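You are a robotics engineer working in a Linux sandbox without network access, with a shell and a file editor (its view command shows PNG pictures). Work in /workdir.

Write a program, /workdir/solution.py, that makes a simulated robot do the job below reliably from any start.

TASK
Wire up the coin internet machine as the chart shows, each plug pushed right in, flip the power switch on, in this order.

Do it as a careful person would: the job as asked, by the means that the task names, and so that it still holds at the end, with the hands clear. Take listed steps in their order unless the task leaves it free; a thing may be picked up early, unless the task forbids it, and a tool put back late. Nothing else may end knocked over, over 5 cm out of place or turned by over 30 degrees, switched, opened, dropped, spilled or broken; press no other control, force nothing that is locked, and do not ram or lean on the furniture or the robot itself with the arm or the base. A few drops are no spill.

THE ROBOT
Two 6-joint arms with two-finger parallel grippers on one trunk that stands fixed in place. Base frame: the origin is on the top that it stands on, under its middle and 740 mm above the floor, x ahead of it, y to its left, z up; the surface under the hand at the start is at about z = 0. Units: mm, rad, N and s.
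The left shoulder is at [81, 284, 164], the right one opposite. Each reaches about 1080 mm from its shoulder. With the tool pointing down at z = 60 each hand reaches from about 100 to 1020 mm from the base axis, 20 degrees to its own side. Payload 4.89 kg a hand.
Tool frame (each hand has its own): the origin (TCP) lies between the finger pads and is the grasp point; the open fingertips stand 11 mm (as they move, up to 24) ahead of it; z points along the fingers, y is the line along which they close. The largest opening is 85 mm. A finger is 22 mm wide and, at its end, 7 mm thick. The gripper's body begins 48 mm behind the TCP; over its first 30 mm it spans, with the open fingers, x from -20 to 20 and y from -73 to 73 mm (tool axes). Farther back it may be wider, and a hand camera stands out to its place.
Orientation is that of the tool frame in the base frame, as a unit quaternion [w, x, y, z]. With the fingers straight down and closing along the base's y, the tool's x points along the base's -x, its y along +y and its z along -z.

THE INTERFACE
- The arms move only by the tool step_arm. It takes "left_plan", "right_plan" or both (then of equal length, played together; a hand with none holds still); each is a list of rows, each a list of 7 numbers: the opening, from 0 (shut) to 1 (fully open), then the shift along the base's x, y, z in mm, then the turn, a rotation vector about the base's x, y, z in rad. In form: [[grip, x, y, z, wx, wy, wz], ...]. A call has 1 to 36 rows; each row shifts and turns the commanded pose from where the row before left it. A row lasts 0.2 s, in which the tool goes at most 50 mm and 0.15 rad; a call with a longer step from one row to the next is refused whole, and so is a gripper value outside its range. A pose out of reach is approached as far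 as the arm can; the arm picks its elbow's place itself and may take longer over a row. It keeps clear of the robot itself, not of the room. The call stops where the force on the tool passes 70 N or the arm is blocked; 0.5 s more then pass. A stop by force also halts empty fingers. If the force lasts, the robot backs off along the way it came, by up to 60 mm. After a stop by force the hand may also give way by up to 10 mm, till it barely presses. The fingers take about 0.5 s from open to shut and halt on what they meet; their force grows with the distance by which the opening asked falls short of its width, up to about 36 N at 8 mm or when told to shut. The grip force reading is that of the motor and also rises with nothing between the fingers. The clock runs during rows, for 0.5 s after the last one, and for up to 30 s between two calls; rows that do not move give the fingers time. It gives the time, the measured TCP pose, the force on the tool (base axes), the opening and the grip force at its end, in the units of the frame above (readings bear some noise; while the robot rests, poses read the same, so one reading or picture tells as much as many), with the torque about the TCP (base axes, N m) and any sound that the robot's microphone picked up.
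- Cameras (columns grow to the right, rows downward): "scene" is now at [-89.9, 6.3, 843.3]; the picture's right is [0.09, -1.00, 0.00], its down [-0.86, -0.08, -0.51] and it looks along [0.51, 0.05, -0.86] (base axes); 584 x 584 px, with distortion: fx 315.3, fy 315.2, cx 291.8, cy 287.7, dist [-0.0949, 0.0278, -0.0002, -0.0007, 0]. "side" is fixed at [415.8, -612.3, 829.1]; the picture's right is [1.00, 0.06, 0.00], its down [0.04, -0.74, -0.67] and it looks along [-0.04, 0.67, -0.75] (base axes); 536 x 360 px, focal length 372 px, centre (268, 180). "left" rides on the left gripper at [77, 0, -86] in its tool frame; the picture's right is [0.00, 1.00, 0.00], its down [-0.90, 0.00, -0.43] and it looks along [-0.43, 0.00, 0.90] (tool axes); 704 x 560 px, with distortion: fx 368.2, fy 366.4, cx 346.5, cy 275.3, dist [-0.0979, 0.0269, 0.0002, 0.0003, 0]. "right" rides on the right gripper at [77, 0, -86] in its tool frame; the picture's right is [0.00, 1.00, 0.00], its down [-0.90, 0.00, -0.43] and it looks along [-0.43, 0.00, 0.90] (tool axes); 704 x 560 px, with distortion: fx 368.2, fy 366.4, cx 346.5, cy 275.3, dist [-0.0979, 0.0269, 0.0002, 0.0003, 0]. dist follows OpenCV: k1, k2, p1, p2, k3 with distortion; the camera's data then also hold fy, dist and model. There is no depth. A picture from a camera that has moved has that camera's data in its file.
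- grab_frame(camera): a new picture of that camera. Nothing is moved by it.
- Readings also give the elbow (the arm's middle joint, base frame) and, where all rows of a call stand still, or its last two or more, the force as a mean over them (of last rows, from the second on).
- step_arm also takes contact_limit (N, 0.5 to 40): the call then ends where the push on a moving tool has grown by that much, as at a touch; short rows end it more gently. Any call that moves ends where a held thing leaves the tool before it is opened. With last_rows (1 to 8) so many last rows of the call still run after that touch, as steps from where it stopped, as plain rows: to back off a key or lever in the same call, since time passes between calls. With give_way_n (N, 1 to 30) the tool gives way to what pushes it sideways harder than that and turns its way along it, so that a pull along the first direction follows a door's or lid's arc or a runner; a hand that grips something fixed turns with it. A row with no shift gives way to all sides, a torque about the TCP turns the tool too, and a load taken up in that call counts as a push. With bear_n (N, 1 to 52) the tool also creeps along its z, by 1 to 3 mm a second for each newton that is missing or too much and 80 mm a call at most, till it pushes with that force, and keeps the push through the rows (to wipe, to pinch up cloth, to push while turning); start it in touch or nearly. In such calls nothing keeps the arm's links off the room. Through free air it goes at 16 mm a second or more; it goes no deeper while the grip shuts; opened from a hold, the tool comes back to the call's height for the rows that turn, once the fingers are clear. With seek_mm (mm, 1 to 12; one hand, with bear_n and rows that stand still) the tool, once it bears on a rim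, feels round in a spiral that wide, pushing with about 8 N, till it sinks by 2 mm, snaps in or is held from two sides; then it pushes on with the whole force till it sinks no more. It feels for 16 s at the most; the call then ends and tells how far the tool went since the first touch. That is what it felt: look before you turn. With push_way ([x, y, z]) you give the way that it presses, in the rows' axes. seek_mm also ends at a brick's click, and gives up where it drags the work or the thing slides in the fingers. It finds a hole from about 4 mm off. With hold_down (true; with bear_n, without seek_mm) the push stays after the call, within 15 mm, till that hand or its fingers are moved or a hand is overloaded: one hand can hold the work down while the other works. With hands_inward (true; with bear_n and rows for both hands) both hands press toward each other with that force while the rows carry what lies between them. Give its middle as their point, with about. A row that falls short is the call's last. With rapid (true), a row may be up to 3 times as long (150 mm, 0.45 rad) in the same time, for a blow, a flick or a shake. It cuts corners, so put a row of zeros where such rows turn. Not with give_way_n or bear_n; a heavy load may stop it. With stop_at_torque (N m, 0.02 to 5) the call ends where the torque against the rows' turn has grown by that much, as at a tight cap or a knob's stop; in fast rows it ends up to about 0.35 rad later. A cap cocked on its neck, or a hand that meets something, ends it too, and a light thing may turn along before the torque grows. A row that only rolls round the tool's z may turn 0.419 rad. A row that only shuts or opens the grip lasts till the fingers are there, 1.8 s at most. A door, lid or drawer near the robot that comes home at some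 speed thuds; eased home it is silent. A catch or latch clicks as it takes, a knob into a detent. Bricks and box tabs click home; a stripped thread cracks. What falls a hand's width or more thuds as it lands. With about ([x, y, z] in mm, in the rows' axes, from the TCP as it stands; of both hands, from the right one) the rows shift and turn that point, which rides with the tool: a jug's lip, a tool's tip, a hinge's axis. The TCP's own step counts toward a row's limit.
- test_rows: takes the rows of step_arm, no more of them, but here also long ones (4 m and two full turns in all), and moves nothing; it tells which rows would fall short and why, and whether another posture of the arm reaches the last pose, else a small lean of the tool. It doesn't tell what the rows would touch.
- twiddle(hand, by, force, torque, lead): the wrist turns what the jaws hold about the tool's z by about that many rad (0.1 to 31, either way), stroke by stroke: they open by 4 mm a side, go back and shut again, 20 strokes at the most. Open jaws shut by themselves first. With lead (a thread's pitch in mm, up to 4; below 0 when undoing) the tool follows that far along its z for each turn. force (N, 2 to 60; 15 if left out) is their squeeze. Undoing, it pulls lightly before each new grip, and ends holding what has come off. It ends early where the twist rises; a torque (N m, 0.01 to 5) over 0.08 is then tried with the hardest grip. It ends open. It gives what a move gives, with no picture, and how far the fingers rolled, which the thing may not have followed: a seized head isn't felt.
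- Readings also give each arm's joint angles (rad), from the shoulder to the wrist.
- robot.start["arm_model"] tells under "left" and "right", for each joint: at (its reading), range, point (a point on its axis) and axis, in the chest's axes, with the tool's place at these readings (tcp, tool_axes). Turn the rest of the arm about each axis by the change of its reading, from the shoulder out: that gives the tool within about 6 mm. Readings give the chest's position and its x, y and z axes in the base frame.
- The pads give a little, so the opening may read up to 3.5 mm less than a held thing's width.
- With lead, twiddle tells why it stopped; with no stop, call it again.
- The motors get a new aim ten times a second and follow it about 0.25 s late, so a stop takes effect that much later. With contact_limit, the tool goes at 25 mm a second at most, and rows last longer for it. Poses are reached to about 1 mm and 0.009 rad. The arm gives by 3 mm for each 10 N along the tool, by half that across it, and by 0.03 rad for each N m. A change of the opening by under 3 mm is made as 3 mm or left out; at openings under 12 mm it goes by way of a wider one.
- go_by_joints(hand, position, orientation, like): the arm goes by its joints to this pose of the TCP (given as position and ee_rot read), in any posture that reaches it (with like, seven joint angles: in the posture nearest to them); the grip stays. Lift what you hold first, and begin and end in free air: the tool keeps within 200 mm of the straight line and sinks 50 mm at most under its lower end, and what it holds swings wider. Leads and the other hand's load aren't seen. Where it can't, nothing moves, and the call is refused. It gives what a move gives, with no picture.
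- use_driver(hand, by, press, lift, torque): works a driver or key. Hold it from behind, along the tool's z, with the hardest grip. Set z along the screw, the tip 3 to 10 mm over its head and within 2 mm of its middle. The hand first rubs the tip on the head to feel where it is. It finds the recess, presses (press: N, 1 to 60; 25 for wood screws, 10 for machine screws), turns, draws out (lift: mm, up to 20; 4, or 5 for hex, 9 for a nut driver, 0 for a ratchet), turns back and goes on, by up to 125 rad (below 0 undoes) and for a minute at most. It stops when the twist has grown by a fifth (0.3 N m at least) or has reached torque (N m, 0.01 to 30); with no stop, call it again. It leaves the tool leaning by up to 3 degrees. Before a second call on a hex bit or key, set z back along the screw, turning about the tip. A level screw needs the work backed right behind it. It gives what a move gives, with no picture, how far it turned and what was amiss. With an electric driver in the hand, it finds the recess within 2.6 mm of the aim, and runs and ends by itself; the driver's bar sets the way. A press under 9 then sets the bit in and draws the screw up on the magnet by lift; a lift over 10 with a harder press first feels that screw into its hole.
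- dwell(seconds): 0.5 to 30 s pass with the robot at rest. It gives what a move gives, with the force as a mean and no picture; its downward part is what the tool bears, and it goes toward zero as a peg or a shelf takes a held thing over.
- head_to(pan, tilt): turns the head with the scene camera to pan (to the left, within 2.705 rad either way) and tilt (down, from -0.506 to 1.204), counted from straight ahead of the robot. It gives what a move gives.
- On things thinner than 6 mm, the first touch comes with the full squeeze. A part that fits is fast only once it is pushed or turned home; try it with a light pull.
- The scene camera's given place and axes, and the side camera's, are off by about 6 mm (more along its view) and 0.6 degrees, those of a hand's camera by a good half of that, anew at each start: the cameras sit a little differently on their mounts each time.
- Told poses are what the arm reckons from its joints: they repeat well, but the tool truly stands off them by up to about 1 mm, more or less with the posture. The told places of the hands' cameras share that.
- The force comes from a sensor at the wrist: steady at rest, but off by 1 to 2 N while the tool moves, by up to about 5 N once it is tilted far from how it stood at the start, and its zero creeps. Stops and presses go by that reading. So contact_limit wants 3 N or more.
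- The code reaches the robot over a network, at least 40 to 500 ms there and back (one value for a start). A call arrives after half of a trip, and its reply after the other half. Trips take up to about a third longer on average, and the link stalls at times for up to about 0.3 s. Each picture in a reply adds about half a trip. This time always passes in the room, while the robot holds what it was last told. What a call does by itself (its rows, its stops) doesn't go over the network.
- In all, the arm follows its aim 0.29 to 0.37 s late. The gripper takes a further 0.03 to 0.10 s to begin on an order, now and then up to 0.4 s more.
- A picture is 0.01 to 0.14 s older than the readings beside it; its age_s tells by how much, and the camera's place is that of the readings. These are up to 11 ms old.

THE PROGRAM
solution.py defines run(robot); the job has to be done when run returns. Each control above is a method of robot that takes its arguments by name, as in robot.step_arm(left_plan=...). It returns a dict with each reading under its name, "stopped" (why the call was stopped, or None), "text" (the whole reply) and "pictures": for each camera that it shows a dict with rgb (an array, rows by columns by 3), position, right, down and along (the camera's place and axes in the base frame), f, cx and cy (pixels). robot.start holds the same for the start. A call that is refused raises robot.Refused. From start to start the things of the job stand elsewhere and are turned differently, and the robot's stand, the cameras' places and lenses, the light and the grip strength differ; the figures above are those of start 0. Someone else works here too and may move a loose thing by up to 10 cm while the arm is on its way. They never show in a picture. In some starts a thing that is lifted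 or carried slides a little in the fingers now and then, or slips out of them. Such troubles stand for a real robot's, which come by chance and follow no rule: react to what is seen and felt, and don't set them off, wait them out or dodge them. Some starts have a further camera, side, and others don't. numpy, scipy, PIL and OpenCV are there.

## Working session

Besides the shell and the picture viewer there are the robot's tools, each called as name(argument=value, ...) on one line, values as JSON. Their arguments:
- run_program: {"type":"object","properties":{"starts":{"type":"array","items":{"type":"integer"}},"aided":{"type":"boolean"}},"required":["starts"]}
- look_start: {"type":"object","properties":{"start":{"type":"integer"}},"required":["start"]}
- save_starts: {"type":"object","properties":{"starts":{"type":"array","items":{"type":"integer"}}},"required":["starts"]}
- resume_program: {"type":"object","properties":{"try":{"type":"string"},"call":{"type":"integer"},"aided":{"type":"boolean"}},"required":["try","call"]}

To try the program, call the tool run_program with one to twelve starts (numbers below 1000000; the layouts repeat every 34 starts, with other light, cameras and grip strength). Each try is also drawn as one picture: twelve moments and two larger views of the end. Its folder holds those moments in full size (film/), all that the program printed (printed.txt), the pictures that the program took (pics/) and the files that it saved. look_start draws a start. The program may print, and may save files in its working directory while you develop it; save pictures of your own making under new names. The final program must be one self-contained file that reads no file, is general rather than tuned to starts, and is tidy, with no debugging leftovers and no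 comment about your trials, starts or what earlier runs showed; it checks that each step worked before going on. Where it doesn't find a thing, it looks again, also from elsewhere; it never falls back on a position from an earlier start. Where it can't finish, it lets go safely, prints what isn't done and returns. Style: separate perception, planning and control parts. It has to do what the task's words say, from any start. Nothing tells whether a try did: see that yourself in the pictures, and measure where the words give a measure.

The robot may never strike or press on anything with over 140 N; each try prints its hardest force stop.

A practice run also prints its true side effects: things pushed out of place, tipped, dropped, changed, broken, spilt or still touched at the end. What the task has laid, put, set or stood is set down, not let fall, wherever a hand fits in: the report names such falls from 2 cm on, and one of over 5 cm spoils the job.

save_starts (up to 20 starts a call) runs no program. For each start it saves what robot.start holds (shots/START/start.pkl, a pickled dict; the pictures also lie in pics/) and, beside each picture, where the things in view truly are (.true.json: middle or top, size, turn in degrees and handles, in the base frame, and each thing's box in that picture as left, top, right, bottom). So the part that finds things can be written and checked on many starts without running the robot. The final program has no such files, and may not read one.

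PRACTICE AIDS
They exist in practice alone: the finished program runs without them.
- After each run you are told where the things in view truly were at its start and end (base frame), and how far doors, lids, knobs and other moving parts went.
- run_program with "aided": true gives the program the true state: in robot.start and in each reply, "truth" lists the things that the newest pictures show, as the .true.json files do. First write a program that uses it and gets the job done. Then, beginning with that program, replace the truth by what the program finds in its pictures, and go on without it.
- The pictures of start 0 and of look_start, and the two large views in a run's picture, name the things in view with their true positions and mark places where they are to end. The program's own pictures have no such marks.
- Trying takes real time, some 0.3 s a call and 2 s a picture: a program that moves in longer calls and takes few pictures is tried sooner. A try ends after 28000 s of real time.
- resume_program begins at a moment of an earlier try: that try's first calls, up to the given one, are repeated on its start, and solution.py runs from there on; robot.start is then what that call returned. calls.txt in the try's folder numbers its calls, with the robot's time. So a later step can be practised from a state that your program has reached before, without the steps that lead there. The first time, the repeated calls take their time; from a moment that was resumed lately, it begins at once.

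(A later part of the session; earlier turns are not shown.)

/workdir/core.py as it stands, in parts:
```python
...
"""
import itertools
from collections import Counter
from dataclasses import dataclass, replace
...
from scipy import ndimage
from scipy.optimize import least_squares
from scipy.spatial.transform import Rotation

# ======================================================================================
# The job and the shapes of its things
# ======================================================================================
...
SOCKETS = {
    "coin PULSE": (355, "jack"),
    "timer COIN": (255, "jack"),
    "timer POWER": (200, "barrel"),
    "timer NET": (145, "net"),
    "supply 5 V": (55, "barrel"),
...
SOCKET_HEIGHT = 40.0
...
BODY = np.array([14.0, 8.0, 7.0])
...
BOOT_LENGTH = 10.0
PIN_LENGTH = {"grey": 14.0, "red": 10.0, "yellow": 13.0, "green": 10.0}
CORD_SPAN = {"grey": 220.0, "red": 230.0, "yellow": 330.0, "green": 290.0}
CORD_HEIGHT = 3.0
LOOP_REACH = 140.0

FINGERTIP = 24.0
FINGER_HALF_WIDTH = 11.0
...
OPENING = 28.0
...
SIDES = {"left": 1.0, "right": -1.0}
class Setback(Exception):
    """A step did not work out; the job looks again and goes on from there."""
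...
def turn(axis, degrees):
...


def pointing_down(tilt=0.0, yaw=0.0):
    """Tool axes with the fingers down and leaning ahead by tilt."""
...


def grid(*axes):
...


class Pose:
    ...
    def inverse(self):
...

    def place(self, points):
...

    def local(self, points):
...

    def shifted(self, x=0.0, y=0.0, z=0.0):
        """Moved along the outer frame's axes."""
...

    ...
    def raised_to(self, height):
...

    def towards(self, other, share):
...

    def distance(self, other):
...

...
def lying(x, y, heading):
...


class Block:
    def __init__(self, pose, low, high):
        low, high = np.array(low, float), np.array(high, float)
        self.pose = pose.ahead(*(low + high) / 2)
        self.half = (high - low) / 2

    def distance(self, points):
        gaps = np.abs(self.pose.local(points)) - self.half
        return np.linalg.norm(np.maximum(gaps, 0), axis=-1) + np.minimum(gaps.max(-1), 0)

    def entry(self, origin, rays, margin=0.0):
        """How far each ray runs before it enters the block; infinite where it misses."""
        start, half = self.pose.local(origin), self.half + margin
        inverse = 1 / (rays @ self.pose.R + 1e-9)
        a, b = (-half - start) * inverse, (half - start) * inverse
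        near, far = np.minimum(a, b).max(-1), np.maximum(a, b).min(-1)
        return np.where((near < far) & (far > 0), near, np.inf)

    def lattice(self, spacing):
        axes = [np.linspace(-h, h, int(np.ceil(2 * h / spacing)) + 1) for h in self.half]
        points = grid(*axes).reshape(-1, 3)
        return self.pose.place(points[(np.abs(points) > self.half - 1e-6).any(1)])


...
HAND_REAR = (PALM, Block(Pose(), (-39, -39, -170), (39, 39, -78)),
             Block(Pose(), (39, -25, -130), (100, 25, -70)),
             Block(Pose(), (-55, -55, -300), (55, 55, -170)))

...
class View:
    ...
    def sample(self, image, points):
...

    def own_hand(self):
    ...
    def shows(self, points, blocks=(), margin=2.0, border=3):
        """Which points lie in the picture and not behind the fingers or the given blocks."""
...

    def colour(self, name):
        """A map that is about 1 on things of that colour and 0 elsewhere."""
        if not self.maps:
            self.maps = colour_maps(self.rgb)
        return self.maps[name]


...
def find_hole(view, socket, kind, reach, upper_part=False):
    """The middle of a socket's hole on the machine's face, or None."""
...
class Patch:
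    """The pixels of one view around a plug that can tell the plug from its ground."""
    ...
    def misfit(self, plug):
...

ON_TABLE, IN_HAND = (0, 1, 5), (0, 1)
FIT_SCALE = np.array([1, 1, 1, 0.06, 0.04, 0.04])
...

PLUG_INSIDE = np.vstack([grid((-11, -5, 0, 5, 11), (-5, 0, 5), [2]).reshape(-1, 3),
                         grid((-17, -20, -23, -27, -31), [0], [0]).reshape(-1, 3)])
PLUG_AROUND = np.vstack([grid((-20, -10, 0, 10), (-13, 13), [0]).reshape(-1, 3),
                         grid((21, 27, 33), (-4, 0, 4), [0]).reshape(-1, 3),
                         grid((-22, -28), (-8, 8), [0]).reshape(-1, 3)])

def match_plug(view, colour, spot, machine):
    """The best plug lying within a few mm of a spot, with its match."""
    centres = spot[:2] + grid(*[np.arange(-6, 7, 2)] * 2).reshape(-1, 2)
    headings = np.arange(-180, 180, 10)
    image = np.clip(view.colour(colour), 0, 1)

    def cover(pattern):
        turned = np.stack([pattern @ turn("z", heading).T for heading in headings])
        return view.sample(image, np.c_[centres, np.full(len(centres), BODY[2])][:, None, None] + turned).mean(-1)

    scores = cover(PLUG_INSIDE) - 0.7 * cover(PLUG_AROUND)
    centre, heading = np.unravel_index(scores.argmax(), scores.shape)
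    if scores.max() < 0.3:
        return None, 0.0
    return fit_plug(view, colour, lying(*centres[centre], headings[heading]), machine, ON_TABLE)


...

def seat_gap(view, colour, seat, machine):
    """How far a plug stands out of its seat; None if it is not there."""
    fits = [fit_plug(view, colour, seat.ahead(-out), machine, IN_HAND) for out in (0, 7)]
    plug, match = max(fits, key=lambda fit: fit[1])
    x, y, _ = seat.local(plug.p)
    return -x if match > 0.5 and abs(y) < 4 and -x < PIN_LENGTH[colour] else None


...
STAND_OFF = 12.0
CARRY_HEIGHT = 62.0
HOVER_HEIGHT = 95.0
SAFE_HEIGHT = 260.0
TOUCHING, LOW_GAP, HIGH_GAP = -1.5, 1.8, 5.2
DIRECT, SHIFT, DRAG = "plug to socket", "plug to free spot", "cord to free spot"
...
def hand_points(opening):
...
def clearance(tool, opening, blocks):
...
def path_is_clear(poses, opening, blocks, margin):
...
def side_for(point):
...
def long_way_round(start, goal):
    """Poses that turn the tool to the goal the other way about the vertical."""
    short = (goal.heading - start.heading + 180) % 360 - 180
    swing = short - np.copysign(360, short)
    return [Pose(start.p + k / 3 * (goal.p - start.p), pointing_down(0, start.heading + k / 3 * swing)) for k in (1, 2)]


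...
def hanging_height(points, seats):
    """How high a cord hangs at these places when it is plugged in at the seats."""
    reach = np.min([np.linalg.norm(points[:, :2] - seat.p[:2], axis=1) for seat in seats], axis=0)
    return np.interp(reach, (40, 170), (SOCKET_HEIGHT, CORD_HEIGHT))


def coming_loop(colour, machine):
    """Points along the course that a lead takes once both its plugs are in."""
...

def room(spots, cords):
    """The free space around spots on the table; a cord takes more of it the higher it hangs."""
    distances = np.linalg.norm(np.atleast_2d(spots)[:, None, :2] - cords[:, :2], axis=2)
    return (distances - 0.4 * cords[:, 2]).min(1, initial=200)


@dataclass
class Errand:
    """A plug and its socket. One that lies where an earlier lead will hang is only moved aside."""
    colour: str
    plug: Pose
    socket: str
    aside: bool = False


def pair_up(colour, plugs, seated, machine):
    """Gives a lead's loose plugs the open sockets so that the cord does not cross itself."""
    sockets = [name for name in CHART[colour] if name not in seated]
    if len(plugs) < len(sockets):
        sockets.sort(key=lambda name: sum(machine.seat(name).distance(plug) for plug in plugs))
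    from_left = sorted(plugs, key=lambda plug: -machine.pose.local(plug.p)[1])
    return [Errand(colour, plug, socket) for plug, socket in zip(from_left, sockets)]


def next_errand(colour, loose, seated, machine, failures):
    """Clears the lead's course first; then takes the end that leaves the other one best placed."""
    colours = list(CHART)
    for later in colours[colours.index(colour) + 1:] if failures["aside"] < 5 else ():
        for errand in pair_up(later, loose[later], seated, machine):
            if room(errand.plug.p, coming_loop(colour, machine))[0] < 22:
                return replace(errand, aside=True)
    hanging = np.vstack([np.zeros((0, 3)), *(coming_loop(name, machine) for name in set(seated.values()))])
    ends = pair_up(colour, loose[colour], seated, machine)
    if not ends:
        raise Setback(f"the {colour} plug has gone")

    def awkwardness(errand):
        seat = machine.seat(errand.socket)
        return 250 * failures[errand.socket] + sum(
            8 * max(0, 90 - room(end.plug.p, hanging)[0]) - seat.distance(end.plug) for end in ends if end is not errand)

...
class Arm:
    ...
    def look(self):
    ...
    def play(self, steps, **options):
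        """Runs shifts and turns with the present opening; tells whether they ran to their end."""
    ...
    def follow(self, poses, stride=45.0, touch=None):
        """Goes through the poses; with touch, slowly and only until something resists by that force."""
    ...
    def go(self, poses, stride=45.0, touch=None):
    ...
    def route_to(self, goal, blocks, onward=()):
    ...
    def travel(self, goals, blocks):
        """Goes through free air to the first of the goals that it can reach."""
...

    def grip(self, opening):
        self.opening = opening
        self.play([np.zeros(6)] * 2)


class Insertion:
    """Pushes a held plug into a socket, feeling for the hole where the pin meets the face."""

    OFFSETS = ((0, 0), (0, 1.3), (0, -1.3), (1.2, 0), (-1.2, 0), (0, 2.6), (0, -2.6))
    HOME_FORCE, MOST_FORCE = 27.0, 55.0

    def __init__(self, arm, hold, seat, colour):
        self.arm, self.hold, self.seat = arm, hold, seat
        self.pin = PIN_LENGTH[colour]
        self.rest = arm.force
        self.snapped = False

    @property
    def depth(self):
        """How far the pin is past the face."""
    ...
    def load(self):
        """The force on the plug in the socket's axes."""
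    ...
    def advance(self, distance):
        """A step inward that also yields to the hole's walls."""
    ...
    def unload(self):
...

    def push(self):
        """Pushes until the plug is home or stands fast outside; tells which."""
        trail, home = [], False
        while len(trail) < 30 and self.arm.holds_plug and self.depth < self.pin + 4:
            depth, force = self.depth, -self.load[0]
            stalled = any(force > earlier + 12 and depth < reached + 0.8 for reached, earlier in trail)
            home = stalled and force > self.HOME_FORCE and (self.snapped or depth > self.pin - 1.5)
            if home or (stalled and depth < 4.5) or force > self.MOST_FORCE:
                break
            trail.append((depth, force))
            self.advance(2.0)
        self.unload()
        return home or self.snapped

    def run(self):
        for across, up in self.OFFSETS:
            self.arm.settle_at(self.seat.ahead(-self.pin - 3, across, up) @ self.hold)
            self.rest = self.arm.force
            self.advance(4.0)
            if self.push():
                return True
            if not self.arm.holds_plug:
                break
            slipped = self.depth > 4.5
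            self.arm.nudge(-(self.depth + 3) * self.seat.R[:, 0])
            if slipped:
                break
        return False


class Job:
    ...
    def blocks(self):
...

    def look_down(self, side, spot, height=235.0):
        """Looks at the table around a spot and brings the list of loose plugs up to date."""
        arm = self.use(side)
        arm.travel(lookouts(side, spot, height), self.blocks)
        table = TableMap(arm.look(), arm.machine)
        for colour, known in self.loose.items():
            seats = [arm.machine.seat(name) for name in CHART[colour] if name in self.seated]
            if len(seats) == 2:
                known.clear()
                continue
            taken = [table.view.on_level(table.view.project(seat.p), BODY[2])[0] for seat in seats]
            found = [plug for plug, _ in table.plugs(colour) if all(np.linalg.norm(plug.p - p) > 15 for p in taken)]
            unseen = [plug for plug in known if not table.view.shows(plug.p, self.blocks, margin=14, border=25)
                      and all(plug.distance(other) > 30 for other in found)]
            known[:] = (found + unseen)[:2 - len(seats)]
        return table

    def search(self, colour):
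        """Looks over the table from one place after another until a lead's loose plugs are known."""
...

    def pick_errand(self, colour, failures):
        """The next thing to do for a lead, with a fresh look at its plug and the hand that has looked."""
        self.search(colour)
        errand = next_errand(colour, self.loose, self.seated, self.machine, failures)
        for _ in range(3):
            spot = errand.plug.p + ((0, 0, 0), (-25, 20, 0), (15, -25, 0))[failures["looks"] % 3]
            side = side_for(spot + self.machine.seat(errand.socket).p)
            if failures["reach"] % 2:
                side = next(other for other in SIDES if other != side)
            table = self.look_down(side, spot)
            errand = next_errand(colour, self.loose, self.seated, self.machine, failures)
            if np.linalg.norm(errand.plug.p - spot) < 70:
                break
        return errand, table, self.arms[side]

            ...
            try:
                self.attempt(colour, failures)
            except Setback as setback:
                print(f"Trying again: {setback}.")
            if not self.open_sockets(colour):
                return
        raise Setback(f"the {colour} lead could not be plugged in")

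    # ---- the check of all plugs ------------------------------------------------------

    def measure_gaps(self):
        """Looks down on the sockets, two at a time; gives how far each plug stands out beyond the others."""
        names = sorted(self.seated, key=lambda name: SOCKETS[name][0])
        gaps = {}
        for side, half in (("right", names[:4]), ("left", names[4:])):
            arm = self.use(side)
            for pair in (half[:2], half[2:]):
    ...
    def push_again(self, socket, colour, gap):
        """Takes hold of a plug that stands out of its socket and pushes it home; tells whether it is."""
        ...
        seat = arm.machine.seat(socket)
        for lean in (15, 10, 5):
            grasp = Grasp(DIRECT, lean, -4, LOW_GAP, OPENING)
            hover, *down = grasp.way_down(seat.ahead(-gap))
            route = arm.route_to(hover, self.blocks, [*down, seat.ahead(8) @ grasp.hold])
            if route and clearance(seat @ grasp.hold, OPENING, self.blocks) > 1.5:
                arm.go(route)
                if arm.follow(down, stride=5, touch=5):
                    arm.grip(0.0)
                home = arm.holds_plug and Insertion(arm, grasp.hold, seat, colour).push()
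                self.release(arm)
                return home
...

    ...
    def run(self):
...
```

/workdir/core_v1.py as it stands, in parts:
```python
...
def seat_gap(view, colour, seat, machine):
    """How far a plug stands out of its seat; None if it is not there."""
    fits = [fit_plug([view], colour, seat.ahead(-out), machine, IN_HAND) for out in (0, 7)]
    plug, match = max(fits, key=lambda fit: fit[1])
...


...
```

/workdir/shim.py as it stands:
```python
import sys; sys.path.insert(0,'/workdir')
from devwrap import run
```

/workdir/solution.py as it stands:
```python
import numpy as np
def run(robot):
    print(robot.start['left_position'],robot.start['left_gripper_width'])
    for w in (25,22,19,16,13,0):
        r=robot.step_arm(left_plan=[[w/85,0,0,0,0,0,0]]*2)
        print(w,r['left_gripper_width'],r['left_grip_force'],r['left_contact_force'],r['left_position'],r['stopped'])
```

resume_program(try="010_start0", call=200, aided=true)

```text
start 0: the program ran to its end; ended at 327 s after 6 calls; force stops 0; side effects: net red lead a is still touched; net yellow lead is still touched; picture: runs/013_start0/film.png
truly, at the start (base frame, mm): grey lead middle [276.0, 329.0, 3.0]; grey plug middle [389.0, 346.0, 7.0], turned -116.0 degrees; grey plug middle [331.0, 229.0, 7.0], turned -116.0 degrees; red lead middle [204.0, 242.0, 4.0]; red plug middle [287.0, 322.0, 7.0], turned -83.0 degrees; red plug middle [303.0, 183.0, 7.0], turned -83.0 degrees; yellow lead middle [234.0, 67.0, 3.0]; yellow plug middle [373.0, 176.0, 7.0], turned -106.0 degrees; yellow plug middle [307.0, -54.0, 7.0], turned -106.0 degrees; green lead middle [240.0, -209.0, 3.0]; green plug middle [335.0, -111.0, 7.0], turned -88.0 degrees; green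 plug middle [341.0, -301.0, 7.0], turned -88.0 degrees; power switch middle [463.0, -7.0, 100.0], turned to -25.0 degrees (shut -25.0, open 25.0); wiring chart middle [667.0, 67.0, 163.0], turned -89.0 degrees
truly, at the end (base frame, mm): grey lead middle [323.0, 290.0, 24.0]; grey plug middle [416.0, 340.0, 40.0], turned -90.0 degrees; grey plug middle [416.0, 240.0, 40.0], turned -90.0 degrees; red lead middle [279.0, 157.0, 23.0]; red plug middle [414.0, 185.0, 40.0], turned 90.0 degrees; yellow lead middle [226.0, 27.0, 6.0]; yellow plug middle [363.0, 82.0, 8.0], turned -134.0 degrees; yellow plug middle [306.0, -55.0, 7.0], turned -94.0 degrees; green lead middle [240.0, -209.0, 3.0]; green plug middle [335.0, -111.0, 7.0], turned -88.0 degrees; green plug middle [341.0, -301.0, 7.0], turned -88.0 degrees; power switch middle [463.0, -7.0, 100.0], turned to -25.0 degrees (shut -25.0, open 25.0); wiring chart middle [667.0, 67.0, 163.0], turned -89.0 degrees
truly, parts that move: power switch turns from -25 (shut) to 25 (open) degrees: -25 at the start, -25 to -25 on the way, -25 at the end
[303.5, 109.6, 31.7] 28.0
25 24.8 0.0 [0.6, -0.1, 0.9] [303.5, 109.6, 31.7] None
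22 22.0 0.2 [0.5, -0.1, 0.8] [303.5, 109.6, 31.7] None
19 19.6 2.9 [0.7, -0.4, 1.0] [303.5, 109.6, 31.7] None
16 18.4 6.1 [0.8, -0.1, 0.7] [303.5, 109.6, 31.7] None
13 16.8 13.1 [0.6, 0.5, 1.2] [303.5, 109.8, 31.7] None
0 16.8 35.4 [-0.3, 0.6, 6.9] [304.2, 109.9, 33.1] None
```

```bash
cd /workdir && cp shim.py solution.py && cat > tmp/edit1.py <<'EOF'
import re
s=open('/workdir/core.py').read()
def rep(a,b,n=1):
    global s
    assert s.count(a)>=1,a
    assert n==0 or s.count(a)==n,(a,s.count(a))
    s=s.replace(a,b)
def between(a,b,new):
    global s
    i=s.index(a); j=s.index(b,i); s=s[:i]+new+s[j:]

rep("CORD_HEIGHT = 3.0\n","CORD_RADIUS = 2.2\n")
rep("(SOCKET_HEIGHT, CORD_HEIGHT)","(SOCKET_HEIGHT, CORD_RADIUS)")
rep("""             Block(Pose(), (39, -25, -130), (100, 25, -70)),
""","""             Block(Pose(), (39, -25, -130), (100, 25, -70)), Block(Pose(), (-53, -35, -140), (39, 35, -91)),
""")
rep('''class Block:
''','''def levelled(pose):
    return lying(*pose.p[:2], pose.heading)


def bearing(way):
    return float(np.degrees(np.arctan2(way[1], way[0])))


def wrapped(degrees):
    return (degrees + 180) % 360 - 180


class Block:
''')
rep("short = (goal.heading - start.heading + 180) % 360 - 180","short = wrapped(goal.heading - start.heading)")

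# ---- perception
between("ON_TABLE, IN_HAND =","PLUG_INSIDE =",'''IN_SPACE, ON_TABLE, IN_HAND = (0, 1, 2, 3, 4, 5), (0, 1, 5), (0, 1)
FIT_SCALE = np.array([1, 1, 1, 0.02, 0.04, 0.04])


def fit_plug(views, colour, plug, machine, free, held=False):
    """Fits a plug's outline in the given degrees of freedom; gives its pose and a match from 0 to 1."""
    free = list(free)

    def varied(x):
        change = np.zeros(6)
        change[free] = x * FIT_SCALE[free]
        return plug.varied(change)

    def misfits(x):
        return np.concatenate([0.08 * x, *(patch.misfit(varied(x)) for patch in patches)])

    def slopes(x, step=0.05):
        here = misfits(x)
        return np.column_stack([(misfits(x + step * unit) - here) / step for unit in np.eye(len(x))])

    x = np.zeros(len(free))
    for band in (5.0, 3.0):
        patches = [Patch(view, colour, varied(x), machine, band, held) for view in views]
        x = least_squares(misfits, x, jac=slopes, loss="soft_l1", f_scale=0.3, max_nfev=20, xtol=1e-3, ftol=1e-4).x
    errors = [np.abs(patch.misfit(varied(x))).mean() for patch in patches if min(patch.shown, patch.contrast) > 0.4]
    return varied(x), float(1 - 2 * np.mean(errors)) if errors else 0.0


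''')
between("def match_plug(","def seat_gap(",'''def likeness(view, colour, poses):
    """How much a view looks like a plug at each of the poses."""
    image = np.clip(view.colour(colour), 0, 1)
    inside, around = (view.sample(image, np.stack([pose.place(pattern) for pose in poses])).mean(1)
                      for pattern in (PLUG_INSIDE, PLUG_AROUND))
    return inside - 0.7 * around


def match_plug(view, colour, spot, machine):
    """The best plug lying within a few mm of a spot, with its match."""
    centres = (spot[0], spot[1], BODY[2]) + grid(*[np.arange(-6, 7, 2)] * 2, [0]).reshape(-1, 3)
    poses = [Pose(centre, axes) for axes in (turn("z", angle) for angle in range(0, 360, 10)) for centre in centres]
    scores = likeness(view, colour, poses)
    return fit_plug([view], colour, poses[scores.argmax()], machine, ON_TABLE) if scores.max() > 0.3 else (None, 0.0)


def locate_plug(views, colour, plug, machine):
    """The pose in space of a plug that the first view shows here; it may be propped up on something."""
    sight = (views[0].camera.p - plug.p) / (views[0].camera.p[2] - plug.p[2])
    poses = [Pose(plug.p + lift * sight, plug.R @ turn("y", pitch))
             for lift in range(0, 37, 3) for pitch in sorted(range(-48, 49, 12), key=abs) if abs(pitch) <= 4 * lift]
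    scores = sum(likeness(view, colour, poses) for view in views) - 0.002 * np.arange(len(poses))
    plug, _ = fit_plug(views, colour, poses[scores.argmax()], machine, IN_SPACE)
    return Pose(plug.p, turn("z", bearing(plug.R[:, 0])) @ turn("y", -np.degrees(np.arcsin(plug.R[2, 0]))))


def triangulate(views, colour, points):
    """Moves points of the first view along their rays to the heights at which the other views agree."""
    first, heights = views[0], np.arange(-1.0, 52.0)
    if not len(points):
        return points
    sights = (first.camera.p - points) / (first.camera.p[2] - points[:, 2:])
    stack = points + (heights[:, None, None] - points[:, 2:]) * sights
    shade = first.sample(first.colour(colour), points)
    errors = np.zeros(stack.shape[:2])
    for view in views[1:]:
        seen = view.sample(view.unhidden(), stack) > 0.9
        errors += np.where(seen, np.minimum((view.sample(view.colour(colour), stack) - shade) ** 2, 0.5), 0.2)
    neighbours = np.float32(cdist(points, points) < 8)
    pooled = errors @ (neighbours / neighbours.sum(0)) + 0.0005 * heights[:, None]
    return stack[pooled.argmin(0), np.arange(len(points))]


class TableMap:
    """A view spread out over the table, with what is hidden left out."""

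    STEP = 2.0

    def __init__(self, view, machine):
        self.view, self.machine = view, machine
        self.points = grid(np.arange(90, 640, self.STEP), np.arange(-660, 660, self.STEP), [BODY[2]])[:, :, 0]
        seen = view.shows(self.points, machine.blocks.values())
        self.images = {colour: view.sample(view.colour(colour), self.points) * seen for colour in CHART}
        self.leads = dict(self.images, grey=ndimage.white_tophat(ndimage.gaussian_filter(self.images["grey"], 0.5), 11))

    def plugs(self, colour):
        """The plugs of a colour that lie in view, the clearest first."""
        image = self.images[colour]
        blobs = ndimage.uniform_filter(np.minimum(image, 1), 6) - 0.6 * ndimage.uniform_filter(image, 24)
        peaks = (blobs == ndimage.maximum_filter(blobs, 11)) & (blobs > 0.4)
        spots = self.points[peaks][np.argsort(-blobs[peaks])]
        found = []
        for plug, match in sorted((match_plug(self.view, colour, spot, self.machine) for spot in spots[:6]),
                                  key=lambda result: -result[1]):
            if match > 0.6 and all(plug.distance(other) > 14 for other in found):
                reversed_plug = plug @ Pose(R=turn("z", 180))
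                backward = len(self.trace(colour, reversed_plug)) > 5 + 3 * len(self.trace(colour, plug))
                found.append(reversed_plug if backward else plug)
        return found

    def cord(self, colour):
        """The points of the table that a lead covers."""
        labels, _ = ndimage.label(self.leads[colour] > 0.45, np.ones((3, 3)))
        return self.points[(labels > 0) & (np.bincount(labels.ravel())[labels] > 12)]

    def trace(self, colour, plug):
        """Poses along a plug's cord, 6 mm apart and each with x toward the plug."""
        bends = np.array([0, -7, 7, -14, 14, -22, 22, -32, 32])
        turns = [Pose(R=turn("z", bend)) for bend in bends]
        feeler = grid((-3, -6, -9, -12), [0], [0]).reshape(-1, 3)
        poses, found = [plug.ahead(-BODY[0] - BOOT_LENGTH)], 0
        while len(poses) < min(found + 5, 32):
            options = [poses[-1] @ each for each in turns]
            cells = (np.stack([option.place(feeler) for option in options]) - self.points[0, 0]) / self.STEP
            scores = np.minimum(ndimage.map_coordinates(self.leads[colour], [cells[..., 0], cells[..., 1]], order=1), 1)
            best = (scores.mean(1) - np.abs(bends) / 200).argmax()
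            poses.append(options[best].ahead(-6))
            if scores[best, 1] > 0.35:
                found = len(poses) - 1
        return poses[1:found + 1]


''')
rep("from scipy.optimize import least_squares\n","from scipy.optimize import least_squares\nfrom scipy.spatial.distance import cdist\n")
rep('''    def colour(self, name):
''','''    def unhidden(self, coarse=8):
        """A map that is 1 where the fingers leave the sight free."""
        rows, columns = self.rgb.shape[:2]
        pixels = grid(np.arange(coarse / 2, rows, coarse), np.arange(coarse / 2, columns, coarse))
        rays = self.rays(pixels[..., ::-1])
        free = np.all([np.isinf(block.entry(self.camera.p, rays, 2)) for block in self.own_hand()], axis=0)
        return cv2.resize(np.float32(free).reshape(pixels.shape[:2]), (columns, rows))

    def colour(self, name):
''')
rep("fits = [fit_plug(view, colour, seat.ahead(-out)","fits = [fit_plug([view], colour, seat.ahead(-out)")

# ---- planning
rep('''CARRY_HEIGHT = 62.0
''','''CARRY_HEIGHT = 56.0
''')
rep('''TOUCHING, LOW_GAP''','''FLAT_CORD = 5.0
TOUCHING, LOW_GAP''')
between("def room(spots","# ======================================================================================\n# Control",'''def room(spots, cords):
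    """The free space around spots on the table; a cord takes more of it the higher it hangs."""
    return (cdist(np.atleast_2d(spots)[:, :2], cords[:, :2]) - 0.4 * cords[:, 2]).min(1, initial=200)


def leads_before(colour):
    return list(CHART)[:list(CHART).index(colour)]


def fenced_in(colour, spots, leads, machine, depth):
    """Which spots near the machine are parted from both sockets of a lead by the ends of other leads."""
    x, y, _ = machine.pose.local(spots).T
    fences = sorted(SOCKETS[name][0] for lead in leads for name in CHART[lead])
    bays = np.searchsorted(fences, [SOCKETS[name][0] for name in CHART[colour]])
    return (x > -depth) & ~np.isin(np.searchsorted(fences, y), bays)


@dataclass
class Errand:
    """A plug, its socket and the lead's other plug. One that lies where an earlier lead will hang is only moved aside."""
    colour: str
    plug: Pose
    socket: str
    mate: Pose = None
    aside: bool = False

    @property
    def mate_socket(self):
        return next(name for name in CHART[self.colour] if name != self.socket)

    def apart(self, y, mate_y):
        """How far a place lies on this plug's own side of a place of its mate, along the row of sockets."""
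        return np.sign(SOCKETS[self.socket][0] - SOCKETS[self.mate_socket][0]) * (y - mate_y)

    def crowding(self, machine):
        """How far the mate lies in the way to the socket."""
        if self.mate is None:
            return 0.0
        return max(0.0, 70 - self.apart(SOCKETS[self.socket][0], machine.pose.local(self.mate.p)[1]))


def pair_up(colour, plugs, seated, machine):
    """Gives a lead's loose plugs the open sockets so that the cord does not cross itself."""
    sockets = [name for name in CHART[colour] if name not in seated]
    if len(plugs) < len(sockets):
        sockets.sort(key=lambda name: sum(machine.seat(name).distance(plug) for plug in plugs))
    from_left = sorted(plugs, key=lambda plug: -machine.pose.local(plug.p)[1])
    ends = from_left + [machine.seat(name) for name in CHART[colour] if name in seated]
    return [Errand(colour, plug, socket, next((end for end in ends if end is not plug), None))
            for plug, socket in zip(from_left, sockets)]


def next_aside(colour, loose, seated, machine, tries):
    """A later lead's plug that this lead would hang over or fence in; its mate first if that is in the way."""
    for later in (other for other in CHART if colour in leads_before(other)):
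        ends = [end for end in pair_up(later, loose[later], seated, machine) if tries[end.socket] < 2]
        for end in ends:
            near = machine.pose.local(end.plug.p)[0] > -FENCE_DEPTH
            under = near and room(end.plug.p, coming_loop(colour, machine))[0] < 23
            if under or fenced_in(later, end.plug.p, [colour], machine, FENCE_DEPTH):
                mates = [other for other in ends if other is not end and end.crowding(machine) > 0]
                return replace([*mates, end][0], aside=True)
    return None


def next_errand(colour, loose, seated, machine, tries):
    """Clears the lead's course first; then takes the end that leaves the other one best placed."""
    hanging = np.vstack([np.zeros((0, 3)), *(coming_loop(name, machine) for name in set(seated.values()))])
    ends = pair_up(colour, loose[colour], seated, machine)
    if not ends:
        raise Setback(f"the {colour} plug has gone")

    def awkwardness(errand):
        seat = machine.seat(errand.socket)
        return 250 * tries[errand.socket] + 6 * errand.crowding(machine) + sum(
            8 * max(0, 90 - room(end.plug.p, hanging)[0]) - seat.distance(end.plug) for end in ends if end is not errand)

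    return next_aside(colour, loose, seated, machine, tries) or min(ends, key=awkwardness)


@dataclass(frozen=True)
class Grasp:
    """A way to take hold at a site, which is a plug's place on the table or a place on its cord."""
    kind: str
    site: Pose
    lean: float
    slide: float
    gap: float
    opening: float
    flipped: bool = False

    @property
    def tool(self):
        axes = turn("y", -self.lean) @ pointing_down(0, 180 if self.flipped else 0)
        height = self.gap - BODY[2] + FINGER_HALF_WIDTH * abs(np.sin(np.radians(self.lean)))
        return self.site @ Pose((self.slide, 0, height), axes).ahead(z=-FINGERTIP)

    def way_down(self):
        """The tool's poses over the site, just short of it and around it."""
        tool = self.tool
        return [tool.ahead(z=-45).raised_to(HOVER_HEIGHT), tool.ahead(z=-22), tool]


@dataclass
class Plan:
    """A grasp, the spot where what it holds is laid unless it is plugged in, and the height it is carried at."""
    grasp: Grasp
    spot: Pose
    height: float
    cost: float

    def way_on(self, start, seat, colour):
        """The poses of what is held, from the table to the front of its socket or to the spot."""
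        if self.grasp.kind == DRAG:
            return [start.shifted(z=9), self.spot.shifted(z=9), self.spot.shifted(z=3)]
        off = start.shifted(z=6)
        out = off.shifted(*-max(seat.local(start.p)[0] + 40, 0) * seat.R[:, 0])
        up = [off, out, out.raised_to(self.height)]
        if self.grasp.kind == SHIFT:
            return [*up, self.spot.raised_to(self.height), self.spot.shifted(z=1)]
        front = seat.ahead(-PIN_LENGTH[colour] - STAND_OFF)
        return [*up, front.ahead(-8).raised_to(self.height), front]


class Surroundings:
    """What lies around a plug: the cases, other plugs, cords on the table and cords in the air."""

    def __init__(self, errand, table, slant_views, loose, seated):
        self.errand, self.view, self.machine = errand, table.view, table.machine
        self.seat = self.machine.seat(errand.socket)
        self.tethered = errand.mate_socket in seated
        views = [table.view, *slant_views]
        self.plug = locate_plug(views, errand.colour, errand.plug, self.machine)
        self.place = levelled(self.plug)
        self.neighbours = [other for other in loose if other is not errand.plug]
        seats = [self.machine.seat(name) for name in seated]
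        self.blocks = [*self.machine.blocks.values(), *(Block(other, -BODY, BODY + (8, 0, 0))
                                                        for other in self.neighbours + seats)]
        flat = {colour: table.cord(colour) for colour in CHART}
        cords = {colour: triangulate(views, colour, points) for colour, points in flat.items()}
        own = cords.pop(errand.colour)
        self.course = [Pose(own[np.linalg.norm(flat[errand.colour] - pose.p, axis=1) < 4].mean(0), pose.R)
                       for pose in table.trace(errand.colour, errand.plug)
                       if (np.linalg.norm(flat[errand.colour] - pose.p, axis=1) < 4).sum() > 3]
        along, across, _ = np.abs(self.place.local(own)).T
        self.own = own[(along > 34) | (across > 15)]
        stiff_ends = [seat.place(grid(np.arange(-60, 10, 2), [0], [0]).reshape(-1, 3)) for seat in seats]
        self.others = np.vstack([*cords.values(), *stiff_ends])
        own_far = own[cdist(own, [self.plug.p, *(pose.p for pose in self.course[:14])]).min(1) > 28]
        self.clutter = np.vstack([self.others[::2], own_far[::2]])
        self.coming = np.vstack([np.zeros((0, 3)), *(coming_loop(lead, self.machine) for lead in leads_before(errand.colour)
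                                                     if not set(CHART[lead]) <= set(seated))])

    @property
    def covered(self):
        """Whether another cord runs over the plug."""
        x, y, z = self.plug.local(self.others).T
        return ((x > -26) & (x < BODY[0] + PIN_LENGTH[self.errand.colour]) & (np.abs(y) < 11) & (z > 1.5)).sum() > 5

    @property
    def propped(self):
        """How far the plug is from lying flat, in degrees and mm beyond the usual."""
        return max(0.0, self.plug.angle(self.place) - 4) + max(0.0, self.plug.p[2] - 10.5)

    def fenced_in(self, spots, depth):
        return fenced_in(self.errand.colour, spots, leads_before(self.errand.colour), self.machine, depth)

    def in_reach_of(self, tool, opening):
        """The cord points that fingers at this pose would meet, as distances from their middle and heights."""
        points = np.vstack([self.others, self.own[np.abs(tool.local(self.own)[:, 1]) > 10]])
        x, y, _ = np.abs(tool.local(points)).T
        met = (x < FINGER_HALF_WIDTH + 1) & (y < opening / 2 + np.where(points[:, 2] > 12, 9, 7))
        return y[met], points[met, 2]

    def snags(self, grasp):
        """How much cord the fingertips would graze; infinite where some would be caught."""
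        across, heights = self.in_reach_of(grasp.tool, grasp.opening)
        touched = (heights > FLAT_CORD) | (grasp.gap < HIGH_GAP)
        caught = touched & ((across < grasp.opening / 2 + 3) | (heights > 12))
        return np.inf if caught.sum() > 3 else int(touched.sum())

    def has_room(self, grasp):
        poses = grasp.way_down()
        above_table = poses[-1].place(hand_points(grasp.opening))[:, 2].min() > grasp.gap - 1
        return above_table and all(clearance(pose, grasp.opening, self.blocks) > 2.5 for pose in poses)

    def carry_height(self, goal, lowest):
        """The height at which the plug passes over what lies on its way to a goal."""
        passed = cdist(self.clutter[:, :2], np.linspace(self.plug.p, goal.p, 20)[:, :2]).min(1) < 30
        return float(np.clip(self.clutter[passed, 2].max(initial=0) + 14, lowest, CARRY_HEIGHT))

    def lets_through(self, grasp, poses):
        """Whether the hand's way keeps off the cases and, when it drags a cord, off other things."""
        cases = self.machine.blocks.values()
        if not path_is_clear(poses, 16.0, cases, 3) or any(clearance(pose, OPENING, cases) < 1.5 for pose in poses[1:]):
            return False
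        passed = [start.towards(end, k / 6) for start, end in zip(poses, poses[1:]) for k in range(1, 7)]
        return grasp.kind != DRAG or all((self.in_reach_of(pose, 6.0)[1] > 10).sum() <= 3 for pose in passed)


def spot_costs(around, spots, bases):
    """What speaks against each of these places for the plug to lie at."""
    errand, machine = around.errand, around.machine
    x, y, _ = machine.pose.local(spots).T
    moves = np.linalg.norm(spots - around.place.p, axis=1)
    astray = np.hypot(x + 70, y - SOCKETS[errand.socket][0])
    cost = moves + 0.4 * astray if errand.aside else 0.3 * moves + astray
    cost += 400 * (moves < 20) + 20 * np.maximum(0, x + 55)
    cost += 200 * ~around.view.shows(spots, machine.blocks.values(), margin=3, border=20)
    cost += 14 * np.maximum(0, 38 - room(spots, np.vstack([around.clutter, around.coming])))
    cost += 300 * around.fenced_in(spots, LOOP_REACH + 35)
    cost += 5 * np.maximum(0, 100 - errand.apart(y, SOCKETS[errand.mate_socket][0]))
    cost += 2 * np.maximum(0, 335 - cdist(spots[:, :2], bases).min(1))
    if errand.mate is not None:
        cost += 5 * np.maximum(0, 80 - errand.apart(y, machine.pose.local(errand.mate.p)[1]))
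    if around.tethered:
        cost += 20 * np.maximum(0, np.linalg.norm(spots - errand.mate.p, axis=1) - CORD_SPAN[errand.colour])
    return cost


def sweep_costs(around, spots):
    """How far the cord would be drawn over other plugs if its plug were laid at each of these places."""
    course = np.array([around.plug.p, *(pose.p for pose in around.course[:16])])[:, :2]
    shares = np.outer(np.linspace(0.2, 1, 5), np.linspace(1, 0, len(course)))[..., None]
    swept = course + shares * (spots[:, None, None, :2] - course[0])
    cost = np.zeros(len(spots))
    for other in around.neighbours:
        before = np.linalg.norm(course - other.p[:2], axis=1).min()
        cost += 12 * np.maximum(0, min(before, 22) - np.linalg.norm(swept - other.p[:2], axis=-1).min((1, 2)))
    return cost


def best_few(costs, places, count=4):
    """The indices of the cheapest places that lie well apart."""
    chosen = []
    for index in np.argsort(costs):
        if len(chosen) < count and all(np.linalg.norm(places[index] - places[other]) > 25 for other in chosen):
            chosen.append(index)
    return chosen


def free_spots(around, bases):
    """Poses in which the plug can be laid down to be taken again, each with its cost."""
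    machine = around.machine
    spots = machine.pose.place(grid(np.arange(-240, -50, 8), np.arange(-260, 261, 8) + SOCKETS[around.errand.socket][0],
                                    [BODY[2]]).reshape(-1, 3))
    costs = spot_costs(around, spots, bases)
    swings = np.zeros(len(spots))
    if around.errand.aside:
        costs += sweep_costs(around, spots)
        pivot = [around.plug, *around.course[:12]][-1].p
        swings = np.clip(np.degrees(np.arctan2((spots - pivot) @ machine.pose.R[:, 1], 110)), -30, 30)
    return [(lying(*spots[k, :2], machine.pose.heading + swings[k]), costs[k]) for k in best_few(costs, spots)]


def pulls(around, site, bases):
    """Poses to draw a place on the cord to, so that the plug trails to a free spot, each with its cost."""
    chord = site.p - around.place.p
    length = np.linalg.norm(chord)
    ways = np.array([reach / length * turn("z", angle) @ chord
                     for reach in (40, 70, 100, 130) for angle in (0, 25, -25, 50, -50, 80, -80)])
    spots = np.tile(around.place.p, (len(ways), 1))
    for share in np.linspace(0.1, 1, 10):
        trail = spots - (site.p + share * ways)
        spots = site.p + share * ways + length * trail / np.linalg.norm(trail, axis=1, keepdims=True)
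    ends = site.p + ways
    headings = np.array([bearing(way) for way in spots - ends])
    costs = spot_costs(around, spots, bases) + 0.8 * np.abs(wrapped(headings - around.machine.pose.heading))
    costs += 6 * np.maximum(0, 230 - cdist(ends[:, :2], bases).min(1)) + 6 * np.maximum(0, 160 - ends[:, 0])
    if around.tethered:
        span = np.linalg.norm(ends - around.errand.mate.p, axis=1) + length
        costs += 10 * np.maximum(0, span - CORD_SPAN[around.errand.colour] - 70)
    return [(lying(*ends[k, :2], site.heading + headings[k] - bearing(-chord)), costs[k]) for k in best_few(costs, ends)]


def grasp_options(around):
    """Ways to take hold of the plug or of its cord, each with its cost."""
    widths = ((OPENING, 0.0), (22.0, 0.6))
    gaps = ((LOW_GAP, 0.0), (HIGH_GAP, 0.8))
    fenced = 16 * (not around.errand.aside and around.fenced_in(around.place.p, LOOP_REACH + 10))
    for (gap, a), (opening, b) in itertools.product(() if around.covered else gaps, widths):
        for lean, slide in itertools.product(() if around.errand.aside else (15, 10, 20, 5, 0, 27), (-2, -7)):
            yield (Grasp(DIRECT, around.place, lean, slide, gap, opening),
                   fenced + a + b + abs(lean - 15) / 10 + abs(slide + 2) / 8 + 0.8 * around.propped)
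        for lean, slide, flipped in itertools.product((0, -15, 15, -30, 30, -42, 42), (0, -8, 8, -15, 15), (False, True)):
            yield (Grasp(SHIFT, around.place, lean, slide + lean / 8, gap, opening, flipped),
                   fenced + 5 + a + b + abs(lean) / 20 + abs(slide) / 8 + 3 * flipped)
    for site in (levelled(pose) for pose in around.course[1::2] if pose.p[2] < 22):
        for lean, flipped in itertools.product((0, -15, 15, -30, 30), (False, True)):
            yield (Grasp(DRAG, site, lean, 0, TOUCHING, 22.0, flipped),
                   9 + abs(lean) / 20 + site.distance(around.place) / 25 + 3 * flipped)


def plans(around, tries, bases):
    """The plans with nothing in their way, the most promising first, each with the hand's poses."""
    goals, options = {around.place: free_spots(around, bases)}, []
    for grasp, cost in grasp_options(around):
        snags = around.snags(grasp)
        if np.isinf(snags):
            continue
        if grasp.site not in goals:
            goals[grasp.site] = pulls(around, grasp.site, bases)
        cost += 4.5 * tries[grasp.kind] + (4 + snags / 3 if snags > 2 else 0)
        if grasp.kind == DIRECT:
            options.append((cost, grasp, goals[grasp.site][0][0]))
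        else:
            options += [(cost + 2 * tries["moves"] + extra / 80, grasp, spot) for spot, extra in goals[grasp.site]]
    has_room, tried = functools.cache(around.has_room), set()
    for cost, grasp, spot in sorted(options, key=lambda option: option[0]):
        posture = (grasp.kind, grasp.site, grasp.lean, grasp.flipped, spot)
        if posture in tried or not has_room(grasp):
            continue
        direct = grasp.kind == DIRECT
        plan = Plan(grasp, spot, around.carry_height(*((around.seat.ahead(-30), 42) if direct else (spot, 14))), cost)
        held = around.plug if direct else grasp.site
        way = plan.way_on(held, around.seat, around.errand.colour) + [around.seat] * direct
        onward = [pose @ held.inverse() @ grasp.tool for pose in way]
        if around.lets_through(grasp, [grasp.tool, *onward]):
            tried.add(posture)
            yield plan, grasp.way_down() + onward + [onward[-1].shifted(*8 * around.seat.R[:, 0])] * direct


''')
rep("import itertools\n","import functools\nimport itertools\n")
rep("FLAT_CORD = 5.0\n","FENCE_DEPTH = 115.0\nFLAT_CORD = 5.0\n")

# ---- control
rep('''    def grip(self, opening):
        self.opening = opening
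        self.play([np.zeros(6)] * 2)
''','''    def grip(self, opening):
        self.opening = opening
        self.play([np.zeros(6)] * 2)

    def shut(self, openings):
        """Shuts by way of these openings, unless the fingers meet something on the way; tells which."""
        for opening in openings:
            self.grip(opening)
            if self.width > opening + 1.6:
                return False
        self.grip(min(openings[-1], 13.0))
        self.grip(0.0)
        return True
''')
between("    def push(self):","    def unload_dummy" if False else "    def run(self):\n        for across",'''    def push(self):
        """Pushes until the plug is home or stands fast outside; tells which."""
        trail, home = [], False
        while len(trail) < 30 and self.arm.holds_plug and self.depth < self.pin + 4:
            depth, force = self.depth, -self.load[0]
            stalled = any(force > earlier + 12 and depth < reached + 0.8 for reached, earlier in trail)
            blunt = self.from_outside and not any(earlier > 2.5 and reached < depth - 1 for reached, earlier in trail)
            home = stalled and force > self.HOME_FORCE and (self.snapped or depth > self.pin - 1.5)
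            if home or (stalled and not self.snapped and (depth < 4.5 or blunt)) or force > self.MOST_FORCE:
                break
            trail.append((depth, force))
            self.advance(2.0)
        self.unload()
        return home or self.snapped

''')
rep('''        self.snapped = False

    @property
    def depth''','''        self.snapped = self.from_outside = False

    @property
    def depth''')
rep('''    def run(self):
        for across''','''    def run(self):
        self.from_outside = True
        for across''')
rep("def look_down(self, side, spot, height=235.0):","def look_down(self, side, spot, height):")
rep("found = [plug for plug, _ in table.plugs(colour) if","found = [plug for plug in table.plugs(colour) if")
between("    def pick_errand(self","    # ---- the check of all plugs",'''    def look_aslant(self, arm):
        """Views of the same place from the left and from the right, which tell how high things are."""
        above, views = arm.pose, []
        for s in (1, -1):
            places = [above.shifted(x, s * y) for x, y in ((-70, 140), (0, 140), (-110, 50), (50, 90))]
            with contextlib.suppress(Setback):
                arm.travel(places, self.blocks)
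                views.append(arm.look())
        if not views:
            raise Setback("there is no second view of the plug")
        return views

    def pick_errand(self, colour, tries):
        """The next thing to do for a lead, as the surroundings of its plug and the hand that has looked."""
        self.search(colour)
        errand = next_errand(colour, self.loose, self.seated, self.machine, tries)
        for _ in range(3):
            spot = errand.plug.p + ((0, 0, 0), (-25, 20, 0), (15, -25, 0))[tries["looks"] % 3]
            side = side_for(spot + self.machine.seat(errand.socket).p)
            if tries["reach"] % 2:
                side = next(other for other in SIDES if other != side)
            ahead = np.clip(-80 - self.machine.pose.local(spot)[0], 0, 110)
            table = self.look_down(side, spot + (ahead, 0, 0), 265)
            errand = next_errand(colour, self.loose, self.seated, self.machine, tries)
            if np.linalg.norm(errand.plug.p - spot) < 60:
                break
        arm = self.arms[side]
        return Surroundings(errand, table, self.look_aslant(arm), sum(self.loose.values(), []), self.seated), arm

    # ---- one plug --------------------------------------------------------------------

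    def open_sockets(self, colour):
        return [name for name in CHART[colour] if name not in self.seated]

    def choose_plan(self, arm, around, tries):
        """The best plan that the arm can see through, with the route to its start."""
        errand, bases = around.errand, [each.base[:2] for each in self.arms.values()]
        for plan, (hover, *onward) in itertools.islice(plans(around, tries, bases), 60):
            if errand.aside and plan.cost > 22:
                break
            route = arm.route_to(hover, self.blocks, onward) if arm.may_reach([hover, *onward]) else None
            if route:
                return plan, route
        tries.update([errand.socket, "looks"] + ["reach"] * (not errand.aside))
        raise Setback(f"no grasp reaches the {errand.colour} plug")

    def close_on(self, arm, grasp, openings):
        """Lowers the fingers around a plug or its cord, by feel, and shuts them."""
        _, near, tool = grasp.way_down()
        arm.go([near], stride=25, touch=6)
        if not arm.follow([tool], stride=4, touch=5):
            if arm.pose.distance(tool) > 4.5:
                raise Setback("the fingers meet something beside the plug")
            arm.follow([arm.pose.ahead(z=-1)])
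        if not arm.shut(openings):
            raise Setback("something else is between the fingers")

    def take_plug(self, arm, grasp, around):
        """Takes a plug from the table; gives the pose of what is held."""
        colour = around.errand.colour
        plug, match = fit_plug([arm.look()], colour, around.plug, arm.machine, ON_TABLE)
        if match < 0.5 or plug.distance(around.plug) > 6 or plug.angle(around.plug) > 15:
            raise Setback(f"the {colour} plug is not where it was")
        self.close_on(arm, replace(grasp, site=levelled(plug)), (19.5, 16.0))
        if not arm.holds_plug:
            raise Setback(f"the fingers do not close on the {colour} plug")
        if grasp.kind == SHIFT:
            return levelled(plug)
        view = arm.look()
        centred = plug.shifted(*-view.tool.local(plug.p)[1] * view.tool.R[:, 1])
        held, match = fit_plug([view], colour, centred, arm.machine, IN_HAND, True)
        if match < 0.4:
            raise Setback(f"the {colour} plug is not between the fingers")
        return arm.pose @ view.tool.inverse() @ held

    def take_cord(self, arm, grasp, around):
        """Takes a plug's cord from the table; gives the pose of what is held."""
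        _, match = fit_plug([self.last_view(arm, around)], around.errand.colour, around.plug, arm.machine, ON_TABLE)
        self.close_on(arm, grasp, (13.0,))
        return grasp.site

    def carry(self, arm, plan, hold, way):
        kind = plan.grasp.kind
        arm.way_back = [*(pose @ hold for pose in way[2::-1]), arm.pose] if kind != DRAG else None
        arrived = arm.follow([pose @ hold for pose in way], stride=20, touch=9)
        if kind != DRAG and not arm.holds_plug:
            raise Setback("the plug has left the fingers")
        set_down = kind != DIRECT and arm.pose.distance(way[-1] @ hold) < 8
        if not arrived and not set_down:
            raise Setback("the lead is held back")
        arm.way_back = [plan.spot.raised_to(CARRY_HEIGHT) @ hold, plan.spot.shifted(z=1) @ hold]

    def release(self, arm):
        """Opens the fingers and draws them off upward."""
        arm.grip(23.0)
        away = arm.pose.ahead(z=-22)
        arm.follow([away, away.ahead(z=-15).raised_to(HOVER_HEIGHT)], stride=20, touch=12)
        arm.opening, arm.way_back = OPENING, None

    def plug_in(self, arm, hold, colour, socket):
        seat = arm.machine.seat(socket)
        view = arm.look()
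        expected = view.tool @ hold.inverse()
        held, match = fit_plug([view], colour, expected, arm.machine, IN_HAND, True)
        if match < 0.4 or abs(expected.local(held.p)[0]) > 2.8:
            raise Setback(f"the {colour} plug has slid in the fingers")
        hole = find_hole(view, arm.machine.socket(socket), SOCKETS[socket][1], 5, upper_part=True)
        if hole is not None:
            seat = seat.ahead(y=seat.local(hole)[1] - expected.local(held.p)[1])
        home = Insertion(arm, hold, seat, colour).run()
        if home or not arm.holds_plug:
            self.release(arm)
            home = home or self.push_again(socket, colour, 5.0)
        if not home:
            raise Setback(f"the {colour} plug does not go into {socket}")
        self.seated[socket] = colour

    def let_go(self, arm):
        """Lays down what the hand may hold, and lifts the hand."""
        if arm.opening == 0 and arm.width > 3 and arm.way_back:
            *way, down = arm.way_back
            if arm.pose.p[2] > down.p[2] + 12:
                arm.follow([arm.pose.shifted(*-8 * self.machine.pose.R[:, 0]).raised_to(way[0].p[2]), *way], 20, 9)
            arm.follow([arm.pose.shifted(z=down.p[2] + 0.5 - arm.pose.p[2])], stride=3, touch=4)
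        if arm.pose.p[2] < HOVER_HEIGHT - 5 or arm.opening == 0:
            self.release(arm)

    def attempt(self, colour, tries):
        """One errand for a lead: a plug goes into its socket, or else to a better place."""
        around, arm = self.pick_errand(colour, tries)
        plan, route = self.choose_plan(arm, around, tries)
        errand, grasp = around.errand, plan.grasp
        tries[errand.socket] += errand.aside
        try:
            arm.opening = grasp.opening
            arm.go(route)
            held = (self.take_cord if grasp.kind == DRAG else self.take_plug)(arm, grasp, around)
            hold = held.inverse() @ arm.pose
            self.carry(arm, plan, hold, plan.way_on(held, around.seat, errand.colour))
            self.loose[errand.colour].remove(errand.plug)
            self.loose[errand.colour].append(plan.spot @ grasp.site.inverse() @ around.place)
            if grasp.kind == DIRECT:
                self.plug_in(arm, hold, colour, errand.socket)
                self.loose[colour].pop()
            else:
                self.release(arm)
        except Setback:
            tries.update([grasp.kind, "looks"])
            self.let_go(arm)
            raise
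        for key in (DIRECT, SHIFT, DRAG, "reach"):
            del tries[key]
        tries["moves"] = 0 if grasp.kind == DIRECT or errand.aside else tries["moves"] + 1

    def wire(self, colour):
        if not self.open_sockets(colour):
            return
        middle = coming_loop(colour, self.machine).mean(0)
        self.look_down(side_for(middle), middle, 320)
        tries = Counter()
        for _ in range(24):
            try:
                self.attempt(colour, tries)
            except Setback as setback:
                print(f"Trying again: {setback}.")
            if not self.open_sockets(colour):
                return
        raise Setback(f"the {colour} lead could not be plugged in")

''')
rep('''        _, match = fit_plug([self.last_view(arm, around)], around.errand.colour, around.plug, arm.machine, ON_TABLE)
''','')
rep('''    def take_cord(self, arm, grasp, around):
        """Takes a plug's cord from the table; gives the pose of what is held."""
        self.close_on''','''    def take_cord(self, arm, grasp, around):
        """Takes a plug's cord from the table; gives the pose of what is held."""
        view, colour = arm.look(), around.errand.colour
        stretch = [pose.p for pose in around.course if levelled(pose).distance(grasp.site) < 15]
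        near = np.array(stretch)[:, None] + grid(*[(-3, 0, 3)] * 2, [0]).reshape(-1, 3)
        if view.sample(view.colour(colour), near).max(1).mean() < 0.35:
            raise Setback(f"the {colour} cord is not where it was")
        self.close_on''')
rep(" if arm.may_reach([hover, *onward]) else None","")
rep("import functools\n","import contextlib\nimport functools\n")
rep('''            grasp = Grasp(DIRECT, lean, -4, LOW_GAP, OPENING)
            hover, *down = grasp.way_down(seat.ahead(-gap))
            route = arm.route_to(hover, self.blocks, [*down, seat.ahead(8) @ grasp.hold])
            if route and clearance(seat @ grasp.hold, OPENING, self.blocks) > 1.5:
                arm.go(route)
                if arm.follow(down, stride=5, touch=5):
                    arm.grip(0.0)
                home = arm.holds_plug and Insertion(arm, grasp.hold, seat, colour).push()
''','''            grasp = Grasp(DIRECT, seat.ahead(-gap), lean, -4, LOW_GAP, OPENING)
            hold = grasp.site.inverse() @ grasp.tool
            hover, *down = grasp.way_down()
            route = arm.route_to(hover, self.blocks, [*down, seat.ahead(8) @ hold])
            if route and clearance(seat @ hold, OPENING, self.blocks) > 1.5:
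                arm.go(route)
                taken = arm.follow(down, stride=5, touch=5) and arm.shut((19.5, 16.0)) and arm.holds_plug
                home = taken and Insertion(arm, hold, seat, colour).push()
''')
open('/workdir/core.py','w').write(s)
EOF
python tmp/edit1.py && python -c "import core" && python --version && python -m pyflakes core.py 2>&1 | head
```

```text
Python 3.13.15
python3.13: No module named pyflakes
```

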